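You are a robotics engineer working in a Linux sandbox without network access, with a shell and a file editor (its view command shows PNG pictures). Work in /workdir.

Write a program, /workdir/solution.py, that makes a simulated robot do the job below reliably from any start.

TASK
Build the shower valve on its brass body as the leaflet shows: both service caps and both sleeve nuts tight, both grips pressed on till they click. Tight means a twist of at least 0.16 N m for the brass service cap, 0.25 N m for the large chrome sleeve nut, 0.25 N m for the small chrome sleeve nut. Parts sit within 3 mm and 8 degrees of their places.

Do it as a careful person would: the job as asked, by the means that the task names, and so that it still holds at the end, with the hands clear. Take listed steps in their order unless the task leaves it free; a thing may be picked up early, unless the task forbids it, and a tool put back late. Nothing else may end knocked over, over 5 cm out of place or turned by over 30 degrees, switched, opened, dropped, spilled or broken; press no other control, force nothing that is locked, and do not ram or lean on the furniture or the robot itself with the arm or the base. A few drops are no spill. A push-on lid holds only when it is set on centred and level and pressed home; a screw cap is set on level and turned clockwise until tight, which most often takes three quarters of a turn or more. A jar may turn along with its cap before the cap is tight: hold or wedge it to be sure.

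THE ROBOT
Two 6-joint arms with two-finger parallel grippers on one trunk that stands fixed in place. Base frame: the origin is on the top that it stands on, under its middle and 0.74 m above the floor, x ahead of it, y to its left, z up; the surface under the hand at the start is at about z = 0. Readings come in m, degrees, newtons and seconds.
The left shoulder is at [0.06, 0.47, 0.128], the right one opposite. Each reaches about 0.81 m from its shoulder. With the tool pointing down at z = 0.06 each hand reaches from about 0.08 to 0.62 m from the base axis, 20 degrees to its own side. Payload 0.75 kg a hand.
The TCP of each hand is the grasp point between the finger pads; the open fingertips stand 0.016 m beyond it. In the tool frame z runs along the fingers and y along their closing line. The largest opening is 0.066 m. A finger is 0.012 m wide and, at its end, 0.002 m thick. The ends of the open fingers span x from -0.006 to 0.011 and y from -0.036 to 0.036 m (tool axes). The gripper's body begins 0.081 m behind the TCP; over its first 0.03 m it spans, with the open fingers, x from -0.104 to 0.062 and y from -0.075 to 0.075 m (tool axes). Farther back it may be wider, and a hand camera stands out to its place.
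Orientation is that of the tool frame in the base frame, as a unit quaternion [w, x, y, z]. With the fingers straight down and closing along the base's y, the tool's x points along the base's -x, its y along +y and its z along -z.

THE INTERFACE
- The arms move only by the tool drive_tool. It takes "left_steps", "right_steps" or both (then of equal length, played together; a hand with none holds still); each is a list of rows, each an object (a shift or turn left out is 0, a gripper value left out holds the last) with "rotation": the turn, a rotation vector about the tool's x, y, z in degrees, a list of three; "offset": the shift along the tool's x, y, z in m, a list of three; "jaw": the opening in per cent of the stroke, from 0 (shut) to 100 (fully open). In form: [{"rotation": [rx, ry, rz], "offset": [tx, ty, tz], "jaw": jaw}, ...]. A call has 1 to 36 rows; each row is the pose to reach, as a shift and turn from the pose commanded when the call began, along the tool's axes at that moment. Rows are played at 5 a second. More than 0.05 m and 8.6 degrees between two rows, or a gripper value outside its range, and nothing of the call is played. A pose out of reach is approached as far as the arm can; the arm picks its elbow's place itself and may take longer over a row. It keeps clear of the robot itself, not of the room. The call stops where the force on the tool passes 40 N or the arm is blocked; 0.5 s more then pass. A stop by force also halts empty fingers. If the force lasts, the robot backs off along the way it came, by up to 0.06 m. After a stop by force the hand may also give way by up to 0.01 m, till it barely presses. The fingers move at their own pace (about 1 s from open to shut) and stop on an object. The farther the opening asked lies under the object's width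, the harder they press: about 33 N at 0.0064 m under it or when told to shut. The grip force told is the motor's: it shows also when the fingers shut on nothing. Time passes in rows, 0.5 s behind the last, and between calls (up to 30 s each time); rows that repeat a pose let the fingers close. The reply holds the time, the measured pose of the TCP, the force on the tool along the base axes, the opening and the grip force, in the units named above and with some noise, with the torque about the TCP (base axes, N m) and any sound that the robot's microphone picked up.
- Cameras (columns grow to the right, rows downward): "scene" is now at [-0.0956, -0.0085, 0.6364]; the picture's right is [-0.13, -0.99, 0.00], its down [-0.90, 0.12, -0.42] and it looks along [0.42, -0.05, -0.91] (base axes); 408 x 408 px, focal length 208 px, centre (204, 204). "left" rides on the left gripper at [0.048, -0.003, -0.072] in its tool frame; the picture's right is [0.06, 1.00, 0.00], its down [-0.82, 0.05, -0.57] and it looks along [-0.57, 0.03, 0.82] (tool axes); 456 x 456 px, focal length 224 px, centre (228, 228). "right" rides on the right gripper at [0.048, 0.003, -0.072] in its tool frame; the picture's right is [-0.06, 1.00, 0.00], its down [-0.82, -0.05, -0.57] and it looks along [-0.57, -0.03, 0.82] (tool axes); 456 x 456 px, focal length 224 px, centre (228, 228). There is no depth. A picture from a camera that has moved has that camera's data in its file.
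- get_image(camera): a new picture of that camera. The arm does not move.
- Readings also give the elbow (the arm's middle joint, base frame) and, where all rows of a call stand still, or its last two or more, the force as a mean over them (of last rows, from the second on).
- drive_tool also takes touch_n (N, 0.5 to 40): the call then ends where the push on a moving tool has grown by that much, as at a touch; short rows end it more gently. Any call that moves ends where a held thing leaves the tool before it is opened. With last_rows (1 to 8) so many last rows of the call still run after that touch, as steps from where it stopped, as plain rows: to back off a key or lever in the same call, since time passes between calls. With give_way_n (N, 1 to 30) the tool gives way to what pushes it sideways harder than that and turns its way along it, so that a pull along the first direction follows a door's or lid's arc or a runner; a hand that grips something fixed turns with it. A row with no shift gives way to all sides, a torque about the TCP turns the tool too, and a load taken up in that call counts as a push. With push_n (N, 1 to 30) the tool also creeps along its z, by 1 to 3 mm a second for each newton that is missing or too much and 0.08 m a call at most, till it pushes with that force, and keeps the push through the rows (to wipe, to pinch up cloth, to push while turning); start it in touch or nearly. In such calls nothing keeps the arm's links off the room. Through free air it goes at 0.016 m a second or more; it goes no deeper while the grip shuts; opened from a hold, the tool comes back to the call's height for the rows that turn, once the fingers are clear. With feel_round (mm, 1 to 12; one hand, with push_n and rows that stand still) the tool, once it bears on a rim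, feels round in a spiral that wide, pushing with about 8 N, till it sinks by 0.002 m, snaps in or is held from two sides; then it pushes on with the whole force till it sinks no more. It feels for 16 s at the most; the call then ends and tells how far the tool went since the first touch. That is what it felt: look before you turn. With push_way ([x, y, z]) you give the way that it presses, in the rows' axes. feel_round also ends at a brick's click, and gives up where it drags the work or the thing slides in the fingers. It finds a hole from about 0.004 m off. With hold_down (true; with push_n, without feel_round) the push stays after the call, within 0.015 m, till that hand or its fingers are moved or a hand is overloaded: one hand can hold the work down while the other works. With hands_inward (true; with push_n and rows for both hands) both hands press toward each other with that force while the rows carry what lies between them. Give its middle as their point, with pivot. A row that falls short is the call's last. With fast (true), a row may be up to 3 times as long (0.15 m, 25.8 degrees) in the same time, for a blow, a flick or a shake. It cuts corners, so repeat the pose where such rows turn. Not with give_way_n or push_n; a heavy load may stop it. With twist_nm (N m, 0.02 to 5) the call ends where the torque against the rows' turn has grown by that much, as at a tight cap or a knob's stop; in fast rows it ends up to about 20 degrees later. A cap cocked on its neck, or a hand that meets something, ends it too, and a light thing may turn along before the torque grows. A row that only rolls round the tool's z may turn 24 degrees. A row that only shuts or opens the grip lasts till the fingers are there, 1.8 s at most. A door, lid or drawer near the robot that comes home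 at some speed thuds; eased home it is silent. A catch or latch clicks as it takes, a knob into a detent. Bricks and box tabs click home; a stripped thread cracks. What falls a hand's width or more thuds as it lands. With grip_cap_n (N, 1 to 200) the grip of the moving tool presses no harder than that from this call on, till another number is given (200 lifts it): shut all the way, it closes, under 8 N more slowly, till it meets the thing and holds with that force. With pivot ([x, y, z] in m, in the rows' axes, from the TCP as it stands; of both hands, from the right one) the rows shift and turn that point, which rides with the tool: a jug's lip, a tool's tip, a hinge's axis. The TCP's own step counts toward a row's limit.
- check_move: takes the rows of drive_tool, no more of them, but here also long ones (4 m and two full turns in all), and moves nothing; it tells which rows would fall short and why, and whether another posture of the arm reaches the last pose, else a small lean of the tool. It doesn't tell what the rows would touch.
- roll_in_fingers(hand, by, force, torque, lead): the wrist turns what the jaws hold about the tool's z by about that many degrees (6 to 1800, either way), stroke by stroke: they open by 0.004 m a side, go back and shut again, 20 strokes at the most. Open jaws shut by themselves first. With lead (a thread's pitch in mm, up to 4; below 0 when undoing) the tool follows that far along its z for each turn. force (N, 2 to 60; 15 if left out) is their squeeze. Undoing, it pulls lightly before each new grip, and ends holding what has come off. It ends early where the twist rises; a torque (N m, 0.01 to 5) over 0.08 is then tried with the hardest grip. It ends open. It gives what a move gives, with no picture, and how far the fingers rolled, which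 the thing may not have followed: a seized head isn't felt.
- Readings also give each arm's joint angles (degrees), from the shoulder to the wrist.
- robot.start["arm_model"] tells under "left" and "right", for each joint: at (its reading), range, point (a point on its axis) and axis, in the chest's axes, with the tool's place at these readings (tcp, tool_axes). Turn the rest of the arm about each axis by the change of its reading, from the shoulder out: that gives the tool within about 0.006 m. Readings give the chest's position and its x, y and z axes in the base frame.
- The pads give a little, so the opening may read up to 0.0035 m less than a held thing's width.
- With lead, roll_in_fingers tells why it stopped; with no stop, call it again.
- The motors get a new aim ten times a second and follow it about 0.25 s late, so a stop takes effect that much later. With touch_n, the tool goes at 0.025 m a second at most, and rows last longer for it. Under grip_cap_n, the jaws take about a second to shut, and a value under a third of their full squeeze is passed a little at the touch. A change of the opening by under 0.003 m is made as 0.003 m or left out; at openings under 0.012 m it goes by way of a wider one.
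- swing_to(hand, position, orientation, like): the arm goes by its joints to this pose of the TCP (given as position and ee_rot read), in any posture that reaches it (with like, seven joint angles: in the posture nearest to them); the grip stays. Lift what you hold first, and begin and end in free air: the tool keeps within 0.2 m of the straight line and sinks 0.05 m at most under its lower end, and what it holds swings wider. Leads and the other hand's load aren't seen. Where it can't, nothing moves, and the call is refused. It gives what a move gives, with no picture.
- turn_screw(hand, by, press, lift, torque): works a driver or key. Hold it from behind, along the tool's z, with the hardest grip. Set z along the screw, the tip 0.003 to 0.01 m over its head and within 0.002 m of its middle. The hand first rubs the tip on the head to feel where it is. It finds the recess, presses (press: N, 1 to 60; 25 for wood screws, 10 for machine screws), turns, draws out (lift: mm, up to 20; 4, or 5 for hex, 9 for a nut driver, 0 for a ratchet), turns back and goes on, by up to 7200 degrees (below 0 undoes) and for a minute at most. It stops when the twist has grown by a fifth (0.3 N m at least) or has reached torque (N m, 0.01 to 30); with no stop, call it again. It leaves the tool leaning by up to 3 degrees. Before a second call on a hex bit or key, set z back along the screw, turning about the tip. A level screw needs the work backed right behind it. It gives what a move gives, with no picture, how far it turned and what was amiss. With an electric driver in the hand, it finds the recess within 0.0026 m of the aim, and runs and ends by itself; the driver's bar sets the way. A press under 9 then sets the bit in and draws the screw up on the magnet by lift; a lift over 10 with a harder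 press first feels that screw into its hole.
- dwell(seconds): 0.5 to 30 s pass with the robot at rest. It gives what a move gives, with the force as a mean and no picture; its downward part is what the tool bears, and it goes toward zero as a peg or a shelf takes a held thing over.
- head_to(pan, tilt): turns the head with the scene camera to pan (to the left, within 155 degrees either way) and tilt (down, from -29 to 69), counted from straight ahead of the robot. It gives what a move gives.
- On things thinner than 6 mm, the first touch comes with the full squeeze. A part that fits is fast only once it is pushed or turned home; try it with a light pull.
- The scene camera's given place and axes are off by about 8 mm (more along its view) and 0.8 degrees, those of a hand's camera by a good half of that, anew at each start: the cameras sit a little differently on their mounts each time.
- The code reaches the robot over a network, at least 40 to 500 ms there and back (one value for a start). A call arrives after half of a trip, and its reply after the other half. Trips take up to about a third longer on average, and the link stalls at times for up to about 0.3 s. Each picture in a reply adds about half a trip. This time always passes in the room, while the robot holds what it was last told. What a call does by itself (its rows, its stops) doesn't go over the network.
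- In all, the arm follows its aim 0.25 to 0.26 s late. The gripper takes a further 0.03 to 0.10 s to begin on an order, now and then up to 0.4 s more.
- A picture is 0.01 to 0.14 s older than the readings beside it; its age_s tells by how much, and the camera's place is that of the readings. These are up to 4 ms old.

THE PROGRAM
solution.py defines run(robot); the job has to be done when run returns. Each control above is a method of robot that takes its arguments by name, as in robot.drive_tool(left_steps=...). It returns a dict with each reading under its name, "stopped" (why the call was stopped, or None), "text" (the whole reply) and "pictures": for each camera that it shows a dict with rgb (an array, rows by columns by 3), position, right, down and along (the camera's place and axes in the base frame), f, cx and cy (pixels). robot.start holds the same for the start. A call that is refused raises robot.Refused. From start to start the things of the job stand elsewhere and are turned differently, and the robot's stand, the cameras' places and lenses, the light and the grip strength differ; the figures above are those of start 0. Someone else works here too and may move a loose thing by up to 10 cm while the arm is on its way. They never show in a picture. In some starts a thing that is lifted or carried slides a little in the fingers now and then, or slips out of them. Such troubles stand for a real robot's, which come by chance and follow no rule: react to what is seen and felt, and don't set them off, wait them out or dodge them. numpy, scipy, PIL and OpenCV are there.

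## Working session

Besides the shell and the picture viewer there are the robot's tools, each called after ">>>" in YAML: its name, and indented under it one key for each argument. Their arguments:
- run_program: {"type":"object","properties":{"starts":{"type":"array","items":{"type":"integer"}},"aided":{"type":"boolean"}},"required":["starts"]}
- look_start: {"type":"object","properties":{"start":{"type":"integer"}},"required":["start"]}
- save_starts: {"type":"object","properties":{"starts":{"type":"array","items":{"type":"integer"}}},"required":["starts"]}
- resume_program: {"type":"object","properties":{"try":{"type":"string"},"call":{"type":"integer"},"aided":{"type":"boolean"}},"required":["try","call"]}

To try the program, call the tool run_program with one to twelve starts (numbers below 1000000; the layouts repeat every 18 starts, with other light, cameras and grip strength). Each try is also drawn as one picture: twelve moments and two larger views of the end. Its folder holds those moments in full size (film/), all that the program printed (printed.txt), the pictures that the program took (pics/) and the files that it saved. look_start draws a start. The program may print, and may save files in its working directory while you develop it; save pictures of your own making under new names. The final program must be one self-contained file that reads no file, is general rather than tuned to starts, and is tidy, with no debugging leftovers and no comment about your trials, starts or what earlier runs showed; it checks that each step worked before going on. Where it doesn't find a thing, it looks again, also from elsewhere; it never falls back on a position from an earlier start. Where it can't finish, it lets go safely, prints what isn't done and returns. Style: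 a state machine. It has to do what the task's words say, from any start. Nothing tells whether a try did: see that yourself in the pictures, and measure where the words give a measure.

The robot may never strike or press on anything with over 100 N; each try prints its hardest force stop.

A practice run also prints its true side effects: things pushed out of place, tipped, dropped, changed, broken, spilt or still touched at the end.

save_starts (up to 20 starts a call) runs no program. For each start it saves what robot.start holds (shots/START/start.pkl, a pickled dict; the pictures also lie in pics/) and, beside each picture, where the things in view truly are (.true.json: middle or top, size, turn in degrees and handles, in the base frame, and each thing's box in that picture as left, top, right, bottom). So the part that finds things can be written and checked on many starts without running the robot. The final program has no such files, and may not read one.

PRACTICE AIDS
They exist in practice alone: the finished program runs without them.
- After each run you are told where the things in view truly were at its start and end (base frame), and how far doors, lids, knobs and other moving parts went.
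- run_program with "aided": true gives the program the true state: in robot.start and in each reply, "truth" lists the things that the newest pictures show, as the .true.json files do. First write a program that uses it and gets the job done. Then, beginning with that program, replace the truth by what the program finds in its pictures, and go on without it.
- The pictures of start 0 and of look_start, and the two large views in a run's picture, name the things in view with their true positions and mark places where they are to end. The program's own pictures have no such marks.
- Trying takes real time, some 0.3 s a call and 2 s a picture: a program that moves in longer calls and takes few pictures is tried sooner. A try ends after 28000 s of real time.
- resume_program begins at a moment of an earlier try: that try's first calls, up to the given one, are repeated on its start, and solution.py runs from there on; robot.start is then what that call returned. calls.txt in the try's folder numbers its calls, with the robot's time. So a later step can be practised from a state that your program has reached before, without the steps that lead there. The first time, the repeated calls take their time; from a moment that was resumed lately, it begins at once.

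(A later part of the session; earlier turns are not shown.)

```bash
cd /workdir; cat src/e_scene.py src/f_plan.py
```

```text
# --------------------------------------------------------------------------
# What stands on the table, and ways for a hand that keep clear of it.
# --------------------------------------------------------------------------

FINGER_SECTIONS = np.array([[-81, -35, 28, 8, 42], [-50, -27, 22, 5, 33], [-9, -10, 14, 0, 13.5], [16, -1, 10, 0, 2.5]]) * MM
TIP_CORNERS = np.array([[-1, 0, 16], [10, 0, 16]]) * MM
HAND_BOXES = np.array([[[-35, -75, -130], [35, 75, -81]], [[30, -25, -110], [65, 25, -62]],
                       [[-104, -40, -140], [-30, 40, -81]], [[-45, -45, -220], [45, 45, -130]]]) * MM
BODY_BOXES = np.array([[[-45, -115, 0], [140, 115, 12]], [[-16, -87, 0], [16, 87, 45]], [[-11, -107, 0], [11, 107, 39]],
                       [[-24, -21, 0], [108, 21, 47]], [[0, -11, 0], [125, 11, 41]], [[42, -47, 0], [66, 47, 18]]]) * MM
POLE_TIERS = ((52 * MM, 48 * MM), (38 * MM, 95 * MM), (24 * MM, 1.0))
POLE_LEAN = 0.15
ARM_BASE_TIERS = ((108 * MM, 12 * MM), (68 * MM, 170 * MM))
TALLEST_LOOSE = 66 * MM
HAND_MARGIN = 6 * MM
TIGHT_GAP, EASY_GAP = 1.5 * MM, 10 * MM
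STEEP = np.cos(56 * DEG)


def box_distance(points, box):
    return np.maximum(box[0] - points, points - box[1]).max(-1)


def post_distance(points, centre, tiers):
    radius = np.linalg.norm(points[..., :2] - centre[..., :2], axis=-1)
    return np.min([np.maximum(radius - width, points[..., 2] - top) for width, top in tiers], 0)


def box_lattice(box, step):
    """Points on the surface of a box."""
    axes = [np.linspace(low, high, int((high - low) / spacing) + 2) for low, high, spacing in zip(*box, step)]
    points = np.stack(np.meshgrid(*axes), -1).reshape(-1, 3)
    return points[box_distance(points, box) > -1e-9]


HAND_POINTS = np.vstack([box_lattice(box, (25 * MM, 25 * MM, 50 * MM)) for box in HAND_BOXES])


def finger_points(opening):
    points = []
    for z in np.array([16, 10, 3, -5, -15, -27, -40, -55, -70]) * MM:
        back, front, inner, outer = (np.interp(z, FINGER_SECTIONS[:, 0], column) for column in FINGER_SECTIONS.T[1:])
        points += [[x, side * (y + opening / 2), z]
                   for x in (back, (back + front) / 2, front) for y in (inner, outer) for side in (-1, 1)]
    return np.array(points)


class Scene:
    def __init__(self, arms):
        self.arms = arms
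        self.body = self.leaflet = self.holder = None
        self.loose, self.candidates = [], []
        self.least_gap = TIGHT_GAP
        self.unfitted = Counter(KINDS[name] for name, _ in LEAFLET_STEPS)
        self.stacks = {name: [] for name in PORTS}

    def port(self, name):
        return self.body @ pose(PORTS[name].place)

    def floor(self, place):
        """The height of the mat or the board at a place."""
        return BOARD_TOP * (box_distance(apply(inverse(self.body), place * [1, 1, 0]) + MM * UP, BODY_BOXES[0]) < 0)

    def on_mat(self, part):
        return abs(part.pose[2, 3]) < 2 * MM and part.pose[2, 2] > np.cos(3 * DEG)

    def ports_under(self, part):
        return [name for name in PORTS if norm((self.port(name)[:3, 3] - part.middle)[:2]) < 12 * MM and part.bottom > 30 * MM]

    def distance(self, points, ignore=()):
        """How far points are at least from the things on the table, but for the parts and ports to ignore."""
        local = apply(inverse(self.body), points)
        gaps = [box_distance(local, box) for box in BODY_BOXES]
        parts = list(self.loose)
        for name, port in PORTS.items():
            if name not in ignore:
                gaps.append(post_distance(local, port.place, [(port.outer, port.edge_height + MM)]))
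                parts += self.stacks[name]
        low, high = points.reshape(-1, 3).min(0), points.reshape(-1, 3).max(0)
        for part in parts:
            if part not in ignore and box_distance(part.middle, np.array([low, high])) < 60 * MM:
                gaps.append(part.kind.distance(apply(inverse(part.pose), points)))
        if self.holder is not None:
            gaps.append(box_distance(apply(inverse(self.holder), points), HOLDER_BOX))
        x, y, z = np.moveaxis(apply(inverse(self.leaflet), points), -1, 0)
        gaps.append(np.max([(z - LEAFLET_SLOPE * x) / np.hypot(1, LEAFLET_SLOPE), x - LEAFLET_DEPTH,
                            np.abs(y) - LEAFLET_HALF_WIDTH, z - LEAFLET_HEIGHT], 0) - HAND_MARGIN)
        gaps.append(post_distance(points, points[..., 2:] * [-POLE_LEAN, 0], POLE_TIERS) - HAND_MARGIN)
        gaps += [post_distance(points, arm.shoulder, ARM_BASE_TIERS) - HAND_MARGIN for arm in self.arms]
        return np.min(gaps, 0)

    def in_sight(self, picture, part):
        """Whether a part rests in a free place near enough to the camera, with nothing in between."""
        eye, middle = picture.camera[:3, 3], part.middle
        way = np.vstack([middle, np.linspace(np.r_[middle[:2], part.top], eye, 60)])
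        ignore = [other for other in self.loose if part.overlaps(other)] + self.ports_under(part)
        return norm(eye - middle) < SIGHT_RANGE and self.distance(way, ignore).min() > -2 * MM

    def take_in(self, pictures, sought=None):
        """Brings the loose things up to date. A sought kind is also looked for fallen over, and on the board."""
        for picture in pictures:
            holder = locate_holder(picture, self.body)
            self.holder = self.holder if holder is None else holder
        cases = [(kind, UPRIGHT, 0.0) for kind in +self.unfitted if kind is not sought]
        if sought is not None:
            cases += [(sought, way, floor) for way in range(len(sought.keys)) for floor in (0.0, BOARD_TOP)]
        for picture in pictures:
            for kind, way, floor in cases:
                for places in key_spots(picture, kind, way, floor):
                    self.propose(picture, [Part(kind, place) for place in places], floor)
        for picture in pictures:
            for part in self.candidates:
                seen = examine(picture, part) if self.in_sight(picture, part) else None
                if seen:
                    part.absorb(seen)
        ranked = sorted((part for part in self.candidates if part.belief > UNLIKE), key=lambda part: -part.belief - 0.2 * part.studied)
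        self.candidates = [part for i, part in enumerate(ranked) if not any(map(part.repeats, ranked[:i]))]
        self.loose, wanted = [], self.unfitted.copy()
        for part in self.candidates:
            if wanted[part.kind] > 0 and not any(part.overlaps(other) for other in self.loose):
                self.loose.append(part)
                wanted[part.kind] -= 1

    def add(self, part):
        """Takes in a part that the robot has put down."""
        part.score, part.weight = SURE, 20.0
        self.candidates.append(part)
        self.loose.append(part)

    def remove(self, part):
        self.candidates = [other for other in self.candidates if not other.overlaps(part)]
        self.loose = [other for other in self.loose if other is not part]

    def propose(self, picture, guesses, floor):
        """Makes a new candidate of the best of some guesses at one spot, if the picture bears it out."""
        def known(part):
            return any(map(part.repeats, self.candidates))

        guesses = [guess for guess in guesses if not known(guess)]
        if not guesses or self.floor(guesses[0].middle) != floor or not self.in_sight(picture, guesses[0]):
            return
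        scores = [resemblance(picture, guess) or 0.0 for guess in guesses]
        if max(scores) > UNLIKE:
            part = examine(picture, guesses[np.argmax(scores)])
            if part.score > LIKELY and not known(part):
                self.candidates.append(Part(part.kind, part.pose))

    def refine(self, pictures, part):
        """Takes a part's pose from several pictures, and drops the other guesses at its place."""
        pictures = [picture for picture in pictures if self.in_sight(picture, part) and resemblance(picture, part)]
        if pictures:
            best = best_pose(pictures, part, self.floor(part.middle))
            part.pose, part.score = best.pose, best.score
        part.studied = True
        self.candidates = [other for other in self.candidates if other is part or not other.overlaps(part)]

    def shows_on_port(self, picture, name, kind, heights):
        """How well a picture shows a part on a port, with its foot at one of some heights."""
        port, place = PORTS[name], self.port(name)
        rim = port.edge_height / MM + 1
        socket = Kind(name, (), [(0, rim, port.outer / MM, BRASS, BRASS), (rim, rim + 0.05, port.bore / MM, BLACK, BLACK)])
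        others = [Part(socket, place), *self.stacks[name]]
        return max(shows_among(picture, Part(kind, raised(place, height)), others) for height in heights)

    def clearance(self, tools, opening, load=None, ignore=(), floor=-EASY_GAP):
        """For each pose of a hand, how far it and its load are from everything."""
        tools, gaps = np.array(tools), []
        near = finger_points(opening) if load is None else np.vstack([finger_points(opening), load.outline()])
        for local, margin, level in ((near, 0, floor), (HAND_POINTS, HAND_MARGIN, max(floor, 0))):
            points = local @ tools[:, :3, :3].transpose(0, 2, 1) + tools[:, None, :3, 3]
            gaps.append(np.minimum(self.distance(points, ignore), points[..., 2] - level).min(1) - margin)
        return np.min(gaps, 0)

    def route(self, arm, end, opening, load=None):
        """Poses that rise, cross the table as low as is safe and come down onto end."""
        start, best = arm.tool, (0.0, None)
        ends = [arm.terms(start), arm.terms(end)]
        for height in max(start[2, 3], end[2, 3]) + np.arange(0, 0.2, 0.02):
            above = [np.r_[terms[:2], height, terms[3:]] for terms in ends]
            for radius in (1.0, 0.44, 0.34):
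                drawn_in = [np.r_[terms[0], min(terms[1], radius), terms[2:]] for terms in above]
                corners = [arm.nearest(terms) for terms in (above[0], *drawn_in, above[1])]
                across = corners[:1] + arm.path(*corners)
                gap = self.clearance(across, opening, load, floor=TALLEST_LOOSE).min()
                if gap > best[0]:
                    best = gap, arm.path(start, *corners, end)
                if gap > 1.5 * EASY_GAP:
                    return eased([start] + best[1])
        if best[1] is None:
            raise Trouble(f"no clear way for the {arm.side} hand")
        return eased([start] + best[1])

    def stance_costs(self, arm, tools, opening, top, ignore):
        """For each pose of a hand, how awkward it is to come down into it with the fingertips from above top."""
        costs = np.full(len(tools), np.inf)
        usable = [i for i, tool in enumerate(tools) if tool[2, 2] < -STEEP and arm.reaches(tool, above(tool, top))]
        if usable:
            low = np.array(tools)[usable]
            high = np.array([above(tool, top) for tool in low])
            gaps = np.min([self.clearance(level, opening, ignore=ignore) for level in (low, (low + high) / 2, high)], 0)
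            _, radius, _, roll, _, sway = np.array([arm.terms(tool) for tool in low]).T
            stretch = ramp(np.array([arm.stretch(tool) for tool in (low + high) / 2]), 0.5, WRIST_REACH)
            squeeze = 25 * ramp(gaps, EASY_GAP, TIGHT_GAP) + 12 * np.maximum(4 - gaps / MM, 0)
            costs[usable] = np.where(gaps < self.least_gap, np.inf, squeeze + 25 * stretch ** 3
                                     + 10 * radius + np.abs(roll) + 10 * np.abs(sway) + 20 * np.abs(low[:, 2, 1]))
        return costs


def above(tool, height):
    """The pose straight over or under this one in which the fingertips are at a height."""
    return raised(tool, height - apply(tool, TIP_CORNERS)[:, 2].min())


# --------------------------------------------------------------------------
# How each kind of part is held and fitted, and where the hand stands for it.
# --------------------------------------------------------------------------

class Handling:
    """Heights are in mm: of the fingertips above the part's foot, or of its foot above the table.

    hold: the part's width where it is held, the fingertips' height and the top of that tier
    heights: where it can first touch, is past every rim, may be let go, rests when set on, and is home
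    push: for a push fit, the opening and the height at which the fingertips press, and the force in N
    torque: for a thread, the twist in N m that counts as tight
    """

    def __init__(self, hold, heights, push=(0, 0, 6), torque=None, clicks=False):
        self.width, self.tip, self.shoulder = np.array(hold) * MM
        self.touch, self.entered, self.safe, self.rest, self.seat = np.array(heights) * MM
        self.push_opening, self.push_height, self.push_force = push[0] * MM, push[1] * MM, push[2]
        self.torque, self.clicks = torque, clicks


HANDLING = {
    "strainer": Handling((15.6, 21, 30), (61.4, 55, 57, 42, 42), push=(10, 30, 6)),
    "check valve": Handling((15.6, 19.5, 28), (72, 65, 67, 54, 54), push=(6, 28, 6)),
    "service cap": Handling((31, 14, 34), (61.4, 59.3, 64, 57, 52), torque=0.16),
    "thermostat cartridge": Handling((25, 35.5, 47), (71, 69.2, 60, 43, 43), push=(14, 47, 32)),
    "flow cartridge": Handling((19.4, 31.3, 39), (67.6, 65.8, 57, 43, 43), push=(12, 39, 32)),
    "large nut": Handling((51, 6, 22), (88, 66.5, 69, 63, 58), torque=0.25),
    "small nut": Handling((42.5, 6, 22), (80, 63, 65.5, 59, 54), torque=0.25),
    "stop ring": Handling((39.7, 2.5, 9), (90, 86, 87, 80, 80), push=(30, 9, 16)),
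    "temperature grip": Handling((45, 10, 28), (109, 100, 101, 90, 90), push=(8, 28, 32), clicks=True),
    "flow grip": Handling((37, 10, 28), (101, 92, 93, 82.5, 82.5), push=(8, 28, 32), clicks=True),
}
LEAFLET_STEPS = (
    ("strainer", "hot"), ("strainer", "cold"), ("check valve", "hot"), ("check valve", "cold"),
    ("service cap", "hot"), ("service cap", "cold"), ("thermostat cartridge", "thermostat"),
    ("flow cartridge", "flow"), ("large nut", "thermostat"), ("small nut", "flow"), ("stop ring", "thermostat"),
    ("temperature grip", "thermostat"), ("flow grip", "flow"),
)
PAD_X = 3 * MM
WIDTH_PLAY = 3.5 * MM
FINGER_GAP = 8 * MM
GAP_COSTS = ((FINGER_GAP, 0), (5 * MM, 12), (3 * MM, 30))
HOVER_GAP = 12 * MM
RING_WALL = (16.3 * MM, 8 * MM)
TILT_COST, RELAY_COST = 0.6 / DEG, 20


class Grip:
    """A way to hold a part: the tool's pose in the part's frame, and the width between the fingers.

    With a direct grip the part can be fitted. Put is the part as this grip can best put it down, if at all.
    """

    def __init__(self, kind, tool, width, cost=0.0, gap=FINGER_GAP, direct=False):
        self.kind, self.tool, self.width, self.cost, self.direct = kind, tool, width, cost, direct
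        self.widest = width if direct else max(width, 2 * kind.radius)
        self.opening = min(width + 2 * gap, FULL_OPENING)
        self.put = None
        for tilt in (np.pi, 100 * DEG, kind.tilts[LYING], 0.0):
            part = Part(kind, kind.resting(tilt, tool[:3, 2]))
            hand = part.pose @ tool
            if hand[2, 2] < -STEEP and apply(hand, HAND_POINTS)[:, 2].min() > HAND_MARGIN + 2 * TIGHT_GAP:
                self.put = part

    def holds(self, arm):
        return arm.jaw == 0 and self.width - WIDTH_PLAY < arm.opening < self.widest + WIDTH_PLAY


def across(kind, tilt, higher=0.0):
    """The tool's pose in a part's frame for a grip across it, tilted about the closing line, camera toward the foot."""
    handling, rotation = HANDLING[kind.name], rot_y(np.pi - tilt)
    depth = min(handling.shoulder - handling.tip, 12 * MM) / 2
    if abs(np.sin(tilt)) > 0.6:
        depth = min(depth, (handling.width / 2 - 3.5 * MM - 6 * MM * abs(np.cos(tilt))) / abs(np.sin(tilt)))
    position = -rotation @ [PAD_X, 0, FINGERTIP - depth]
    corners = TIP_CORNERS @ rotation[2]
    position[2] = (handling.tip + higher - corners.min() if np.cos(tilt) > -0.01
                   else handling.shoulder - 3 * MM - corners.max())
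    return pose(position, rotation)


@cache
def grips(kind, way):
    """All grips for a part that rests in a given way."""
    handling = HANDLING[kind.name]
    width, found = handling.width, []
    if way == UPRIGHT:
        spare = max(handling.shoulder - handling.tip - 8 * MM, 0)
        for tilt in np.array([0, 8, -8, 16, -16, 24, -24, 32, 40]) * DEG:
            cost = TILT_COST * abs(tilt)
            found += [Grip(kind, across(kind, tilt), width, cost, direct=True),
                      Grip(kind, across(kind, tilt, spare), width, cost + 25, 5 * MM, direct=True)]
            if kind.name == "stop ring":
                found += [Grip(kind, pose([0, side * RING_WALL[0], 0]) @ across(kind, tilt), RING_WALL[1], cost + 15, 5 * MM)
                          for side in (-1, 1)]
    else:
        tilts = (40, 45, 50, 65, 78, 90, 105, 120, 135) if way == LYING else (130, 135, 140, 150, 165, 180)
        found += [Grip(kind, across(kind, sign * tilt * DEG), width, cost + 15 * (sign < 0), kind.radius - width / 2 + gap)
                  for tilt in tilts for sign in (1, -1) for gap, cost in GAP_COSTS]
    if way == LYING and kind.height < 40 * MM:
        endwise = turn([np.pi / 2, 0, 0]) @ rot_y(np.pi / 2)
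        found.append(Grip(kind, pose(kind.height / 2 * UP - endwise @ [PAD_X, 0, FINGERTIP - 3 * MM], endwise), kind.height, 50))
    return [grip for grip in found if grip.put is not None and grip.put.way <= way]


def stack_top(scene, port):
    return max([PORTS[port].edge_height + MM] + [part.top for part in scene.stacks[port]])


def best_stance(scene, arm, tools, opening, top, ignore):
    costs = scene.stance_costs(arm, tools, opening, top, ignore)
    return costs.min(), tools[costs.argmin()] if np.isfinite(costs.min()) else None


def pick_stance(scene, arm, part, grip):
    """The cost and the pose of the hand that takes a loose part."""
    level = part.pose @ pose(rotation=rot_z(np.arctan2(part.pose[2, 1], part.pose[2, 0])))
    tools = [frame @ grip.tool for frame in all_round(level)]
    return best_stance(scene, arm, tools, grip.opening, part.top + HOVER_GAP, [part, *scene.ports_under(part)])


def port_stance(scene, arm, port, grip, held=None):
    """The cost and the pose of the hand that holds a part where it comes to rest on a port."""
    handling = HANDLING[grip.kind.name]
    tool = grip.tool if held is None else inverse(held.pose)
    tools = [frame @ tool for frame in all_round(raised(scene.port(port), handling.rest))]
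    top = max(stack_top(scene, port) + handling.tip, handling.rest + grip.kind.height) + HOVER_GAP
    return best_stance(scene, arm, tools, grip.opening, top, [port])


def cheapest(arms, choices, *stances):
    """The cost, arm and grip that do best at all these stances. Choices are pairs of a first cost and a grip."""
    best = (np.inf, None, None)
    for first_cost, grip in sorted(choices, key=lambda choice: choice[0]):
        for arm in arms:
            cost = first_cost
            for stance in stances:
                cost += stance(arm, grip) if cost < best[0] else 0
            if cost < best[0]:
                best = cost, arm, grip
    return best


def plan_fetch(scene, part, port, failures):
    """The cost, arm and grip with which a part is best taken, and whether it has to be put down on the way."""
    def at_part(arm, grip):
        return pick_stance(scene, arm, part, grip)[0]

    def at_port(arm, grip):
        return 2 * port_stance(scene, arm, port, grip)[0]

    choices = [(grip.cost + 70 * grip.put.way + 10 * (failures[grip] + failures[grip.opening]), grip) for grip in grips(part.kind, part.way)]
    cost, arm, grip = cheapest(scene.arms, choices, at_part)
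    if part.way != UPRIGHT or not scene.on_mat(part):
        return cost + 100, arm, grip, True
    choices = [(first_cost, other) for first_cost, other in choices if other.direct]
    cost += RELAY_COST + cheapest(scene.arms, choices, at_port)[0]
    direct = cheapest(scene.arms, choices, at_part, at_port)
    return (*direct, False) if direct[0] <= cost else (cost, arm, grip, True)


def plan_relay(scene, arm, held, grip, port):
    """The pose in which a hand best puts its part down for the next grip, or None."""
    kind, way = held.kind, grip.put.way
    taker = arm if way != UPRIGHT else min(scene.arms, key=lambda other: other.radius(scene.port(port)[:3, 3]))
    following = Grip(kind, across(kind, (0, 50 * DEG, 140 * DEG)[way]), HANDLING[kind.name].width)
    top = grip.put.top + HOVER_GAP
    spots = grid(np.arange(0.09, 0.56, 0.025), np.arange(-0.5, 0.51, 0.025)).reshape(-1, 3)
    room = scene.distance(spots + 8 * MM * UP) - kind.radius
    reach = np.array([[hand.radius(spot) for hand in (arm, taker)] for spot in spots])
    ranks = 4 * np.abs(reach - 0.37).max(1) + ramp(room, 60 * MM, 10 * MM) + 10 * (room < 15 * MM)
    best = (np.inf, None)
    for count, spot in enumerate(spots[ranks.argsort()[:120]]):
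        tools = [frame @ grip.put.pose @ inverse(held.pose) for frame in all_round(pose(spot))]
        takes = [frame @ kind.resting(kind.tilts[way], following.tool[:3, 2]) @ following.tool for frame in all_round(pose(spot))]
        later = np.minimum(scene.stance_costs(taker, takes, following.opening, top, []), 60)
        costs = scene.stance_costs(arm, tools, grip.opening, top, []) + (later if way == LYING else later.min())
        if costs.min() < best[0]:
            best = costs.min(), tools[costs.argmin()]
        if best[0] < count:
            break
    return best[1]


def view_pose(arm, target, distance, roll=0.0, lean=0.0, sway=0.0, slant=0.2):
    """A pose from which the hand's camera sees a point clear of the fingers, or None."""
    sight = arm.nominal_mount[:3, 3] + distance * unit(np.array([-slant, 0, 1]))
    for extra in np.arange(0, 60, 2) * DEG:
        tool = arm.facing(target, roll, lean + extra, sway)
        tool[:3, 3] -= tool[:3, :3] @ sight
        if arm.reaches(tool, raised(tool, 20 * MM)):
            return tool
    return None
```

```bash
cd /workdir; cat src/g_cell.py src/h_skills.py
```

```text
# --------------------------------------------------------------------------
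# The robot at its table: travelling, looking and keeping the scene up to date.
# --------------------------------------------------------------------------

# Distance from the board in m; roll, lean and sway in degrees, mirrored for the right arm.
BOARD_VIEWS = ((0.30, 0, 10, 0), (0.23, -60, 0, 8), (0.36, -100, 0, 30), (0.25, -20, -8, -12),
               (0.36, 90, 0, -30), (0.23, 115, 10, 8), (0.36, 0, 42, 0))
# Heading toward the other arm in degrees, radius from the shoulder in m, lean in degrees.
TABLE_VIEWS = ((85, 0.36, -5), (58, 0.5, 10), (42, 0.34, -5), (25, 0.46, 5), (0, 0.38, 0), (5, 0.17, -18), (65, 0.17, -18))
# Roll in degrees and slant of the line of sight.
CLOSE_VIEWS = ((0, 0.1), (-140, 0.8), (-50, 0.8), (40, 0.8), (130, 0.8))
HEAD_VIEWS = ((0, 62), (-15, 55), (15, 55), (0, 45))
VIEW_DISTANCE = 0.3


class Cell:
    def __init__(self, robot):
        self.robot = robot
        self.arms = [Arm(robot, "left"), Arm(robot, "right")]
        self.scene = Scene(self.arms)
        self.calibration = None
        self.active = None

    @staticmethod
    def parking(arm):
        return arm.facing(arm.point(-arm.sign * 5 * DEG, 0.25, 0.22))

    def park(self):
        arm = self.active
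        if arm is not None:
            arm.go(self.scene.route(arm, self.parking(arm), arm.jaw))
        self.active = None

    def travel(self, arm, end, load=None, jaw=FULL_OPENING):
        """Takes a hand to a pose, after the other has made room. An empty hand takes the given opening."""
        if self.active is not arm:
            self.park()
        self.active = arm
        if load is None:
            arm.jaw = jaw
        arm.trim[:] = 0
        arm.go(self.scene.route(arm, end, arm.opening if load else max(jaw, arm.opening), load))

    def visit(self, arm, tool):
        """Takes an empty hand to a pose for a look, if that is clear."""
        if tool is None or self.scene.clearance([tool], FULL_OPENING, floor=TALLEST_LOOSE)[0] < 2 * EASY_GAP:
            return False
        self.travel(arm, tool)
        return True

    def find_body(self):
        """Clears the view of the head's camera and finds the board and the leaflet roughly."""
        for arm in self.arms:
            arm.go(arm.path(arm.tool, self.parking(arm)))
        for pan, tilt in HEAD_VIEWS:
            self.robot.head_to(pan=pan, tilt=tilt)
            picture = Picture(self.robot.get_image(camera="scene")["pictures"]["scene"])
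            body = locate_board(picture)
            leaflet = None if body is None else locate_leaflet([picture], body @ pose([0.28, 0, 0]), (0.12, 0.25, 12 * DEG))
            if leaflet is not None:
                self.scene.body, self.scene.leaflet = body, leaflet
                self.calibration = Calibration(self.arms, body)
                return
        raise Trouble("the valve body and the leaflet were not found")

    def sight_board(self, arm, picture, body, sigma, reaches):
        """Measures the camera's pose on the board's edges and adds it to the calibration."""
        open_ports = [name for name, stack in self.scene.stacks.items() if not stack]
        camera, information, count = track_body(picture, inverse(body) @ picture.camera, sigma, reaches, open_ports)
        if count >= 40:
            self.calibration.add_board(arm, picture.joints, camera, information)
            self.scene.body = self.calibration.body
            picture.camera = self.scene.body @ camera
        return count >= 40

    def calibrate(self, arm):
        """Looks at the board from several sides. Gives the pictures."""
        pictures, sighted = [], 0
        for distance, roll, lean, sway in BOARD_VIEWS:
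            middle = apply(self.scene.body, [0.03, 0, BOARD_TOP])
            if self.visit(arm, view_pose(arm, middle, distance, *np.array([arm.sign * roll, lean, arm.sign * sway]) * DEG)):
                picture = arm.look()
                pictures.append(picture)
                body = locate_board(picture, self.scene.body) if sighted < 2 else self.scene.body
                if body is not None:
                    sighted += self.sight_board(arm, picture, body, [0.02] * 3 + [4 * DEG] * 3, (25, 15, 8, 4, 3, 2))
                fingers = measure_fingers(pictures, arm.nominal_mount) if len(pictures) == 3 else None
                if fingers:
                    self.calibration.add_fingers(arm, *fingers)
        if sighted < 4:
            raise Trouble(f"the {arm.side} camera did not find the board")
        self.calibration.refine()
        return pictures

    def sweep(self, arm, swing=0.0):
        """Looks over an arm's side of the table, picture by picture."""
        for heading, radius, lean in TABLE_VIEWS:
            target = arm.point(-arm.sign * (heading * DEG + swing), radius, 0)
            if self.visit(arm, view_pose(arm, target, VIEW_DISTANCE, lean=lean * DEG)):
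                yield self.look(arm)

    def look_at(self, place):
        """Slanting pictures of a place from all sides that a hand can get to."""
        arm = min(self.arms, key=lambda arm: abs(arm.radius(place) - 0.33) + 0.05 * (arm is not self.active))
        pictures = []
        for roll, slant in CLOSE_VIEWS:
            tools = (view_pose(arm, place, distance, roll * DEG, slant=slant) for distance in (0.22, 0.26, 0.31, 0.36))
            if any(self.visit(arm, tool) for tool in tools):
                pictures.append(self.look(arm))
        return pictures

    def look_round(self, round_number):
        """Pictures of the whole table, from other places in each round."""
        for arm in sorted(self.arms, key=lambda arm: arm is not self.active):
            yield from self.sweep(arm, (0, 12, -12)[round_number % 3] * DEG)

    def look(self, arm):
        """A picture of a hand's camera, whose pose is corrected on the board where that shows."""
        picture = arm.look()
        self.sight_board(arm, picture, self.scene.body, [2 * MM] * 3 + [0.4 * DEG] * 3, (5, 3, 2))
        return picture


# --------------------------------------------------------------------------
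# Work in touch: setting a part on, pressing it home and screwing it tight.
# --------------------------------------------------------------------------

STEP_FORCE, LIGHT_FORCE = 4.0, 3.0
GENTLE_READING, FIRM_READING = 31.0, 36.0
SEARCH_PITCH, SEARCH_TURNS = 1.1 * MM, 4
THREAD_PITCH, FREE_TURNING, LEAST_TURNING = 1.5 * MM, 930 * DEG, 720 * DEG
SCREW_FORCE = 4.0
TWIST_STIFFNESS, TWIST_MARGIN = 0.13 / DEG, 0.07


def carrying(tool, held, place):
    """The pose nearest to tool in which the hand holds a part at a place."""
    rotation = turn_between((tool @ held.pose)[:3, 2], place[:3, 2]) @ tool[:3, :3]
    return pose(place[:3, 3] - rotation @ held.pose[:3, 3], rotation)


class Descent:
    """A hand that goes down a vertical line with a limited force. Heights are those of a point that rides with it."""

    def __init__(self, arm, tool, point):
        self.arm, self.tool, self.point = arm, tool, np.asarray(point)
        self.aim = apply(tool, self.point)
        self.give = arm.give(arm.joints)[1]
        self.step = float(np.clip(STEP_FORCE * self.give, 2 * MM, 4 * MM))
        self.force = 0.0

    @property
    def place(self):
        return apply(self.arm.tool, self.point)

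    @property
    def height(self):
        return self.place[2]

    def move(self, aims):
        """Takes the point through these aims. Gives why the robot stopped it, or None."""
        poses = [pose(aim - self.tool[:3, :3] @ self.point, self.tool[:3, :3]) for aim in aims]
        stopped = self.arm.follow(poses + poses[-1:], self.force)
        self.aim = aims[-1]
        if stopped:
            self.force, self.aim = 0.0, self.place
        return stopped

    def sink(self, floor, limit, enough=lambda: False, highest_reading=GENTLE_READING):
        """Goes down to a height or until the limit of the force does no more. Tells whether it got there."""
        stalls = 0
        while self.height > floor and not enough():
            before = self.height
            drop = max(self.aim[2] - max(before - self.step, floor - 2 * MM), 0)
            if self.move([self.aim - drop / 2 * UP, self.aim - drop * UP]):
                return False
            if before - self.height > 0.3 * self.step:
                stalls = 0
                self.force = max(self.force - max(self.aim[2] - self.height, 0) / self.give, 0)
                continue
            room = highest_reading - norm(self.arm.reply[self.arm.side + "_force"])
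            rise = min(limit - self.force, max(limit / 4, LIGHT_FORCE), room)
            self.force += max(rise, 0)
            stalls += rise < 1 and before - self.height < 0.4 * MM
            if stalls >= (1 if limit < 10 else 2):
                return False
        return True

    def feel_round(self):
        """Slides in a spiral on the rim that the part stands on. Tells whether it sank in."""
        rim, centre = self.height, self.aim
        for turns in np.array_split(np.arange(1, 12 * SEARCH_TURNS + 1) / 12, 4 * SEARCH_TURNS):
            if self.move([centre + rot_z(2 * np.pi * t) @ [SEARCH_PITCH * (t + 0.4), 0, 0] for t in turns]):
                return False
            if self.height < rim - 1.2 * MM:
                self.aim = np.r_[self.place[:2], self.aim[2]]
                return True
        self.move([centre])
        return False

    def enter(self, entered):
        """Goes down past every rim, feeling round where it catches. Tells whether it is past them."""
        for _ in range(4):
            if self.sink(entered, LIGHT_FORCE):
                return True
            if not self.feel_round():
                return False
        return False

    def ease(self):
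        if self.force:
            self.force = 0.0
            self.move([self.aim])


class Screwing:
    """A hand that turns a cap or a nut clockwise, stroke by stroke."""

    def __init__(self, arm, place, handling, turned):
        self.arm, self.handling, self.turned = arm, handling, turned
        self.start = place + self.lead(turned) * UP
        self.place, self.aim, self.opening = place, -ROLL_LIMIT, arm.jaw

    @staticmethod
    def lead(turned):
        return THREAD_PITCH * np.clip(turned / (2 * np.pi), 0, 3)

    @property
    def roll(self):
        return self.arm.roll(self.arm.tool)

    @property
    def twist(self):
        reply = self.arm.reply
        return reply.get(self.arm.side + "_mean torque", reply[self.arm.side + "_torque"])[2]

    def roll_to(self, end, step, force, **options):
        rolls = np.linspace(self.aim, end, int(abs(end - self.aim) / step) + 2)[1:]
        stopped = self.arm.follow([self.arm.facing(self.place, roll) for roll in [*rolls, end]], force, **options)
        self.aim = end
        if stopped:
            self.arm.command = self.arm.command @ pose(rotation=rot_z(self.twist / TWIST_STIFFNESS))
            self.aim = self.roll
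        return stopped

    def stroke(self):
        """Turns until the wrist is at its end or the thread resists. Tells whether it resists."""
        start = self.roll
        quick = np.clip(start + FREE_TURNING - self.turned, start, ROLL_LIMIT - 15 * DEG)
        stopped = (self.roll_to(quick, 14 * DEG, SCREW_FORCE, twist_nm=0.14)
                   or self.roll_to(ROLL_LIMIT - 15 * DEG, 5 * DEG, SCREW_FORCE, twist_nm=0.12))
        self.turned += self.roll - start
        return bool(stopped)

    def load(self):
        """Twists harder, step by step, until it is amply tight or the fingers slip. Gives the highest twist."""
        highest, start = 0.0, self.roll
        while highest < 1.6 * self.handling.torque + TWIST_MARGIN and self.aim < min(start + 14 * DEG, ROLL_LIMIT):
            self.roll_to(self.aim + 1.2 * DEG, DEG, SCREW_FORCE)
            highest = max(highest, self.twist)
        self.turned += self.roll - start
        self.roll_to(self.roll + 0.3 * DEG, 5 * DEG, 0)
        return highest

    def take_hold(self):
        self.arm.set_jaw(0)
        if abs(self.arm.opening - self.handling.width) > WIDTH_PLAY:
            raise Trouble("the fingers did not close on it")

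    def let_go(self):
        self.arm.set_jaw(self.opening)
        self.arm.resync_roll()

    def wind_back(self, roll):
        """Rolls the open hand, and follows the thread down."""
        self.place = self.start - self.lead(self.turned) * UP
        self.roll_to(roll, 22 * DEG, 0)
        self.arm.correct(self.arm.facing(self.place, roll), np.zeros(3))
        self.arm.go([self.arm.facing(self.place, roll)])

    def loosen(self):
        while self.turned > 0:
            self.wind_back(ROLL_LIMIT)
            self.take_hold()
            back = min(self.turned, 2 * ROLL_LIMIT)
            self.roll_to(ROLL_LIMIT - back, 10 * DEG, 0)
            self.turned -= back
            self.let_go()

    def tighten(self):
        """Gives the twist that was reached, with the fingers open again. What jams early is undone."""
        for _ in range(6):
            self.take_hold()
            twist = self.load() if self.stroke() else 0.0
            self.let_go()
            if twist > self.handling.torque + TWIST_MARGIN:
                if self.turned > LEAST_TURNING:
                    return twist
                self.loosen()
                raise Trouble("it jammed on its thread")
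            self.wind_back(-ROLL_LIMIT)
        raise Trouble(f"it is not tight after {self.turned / DEG:.0f} degrees")
```

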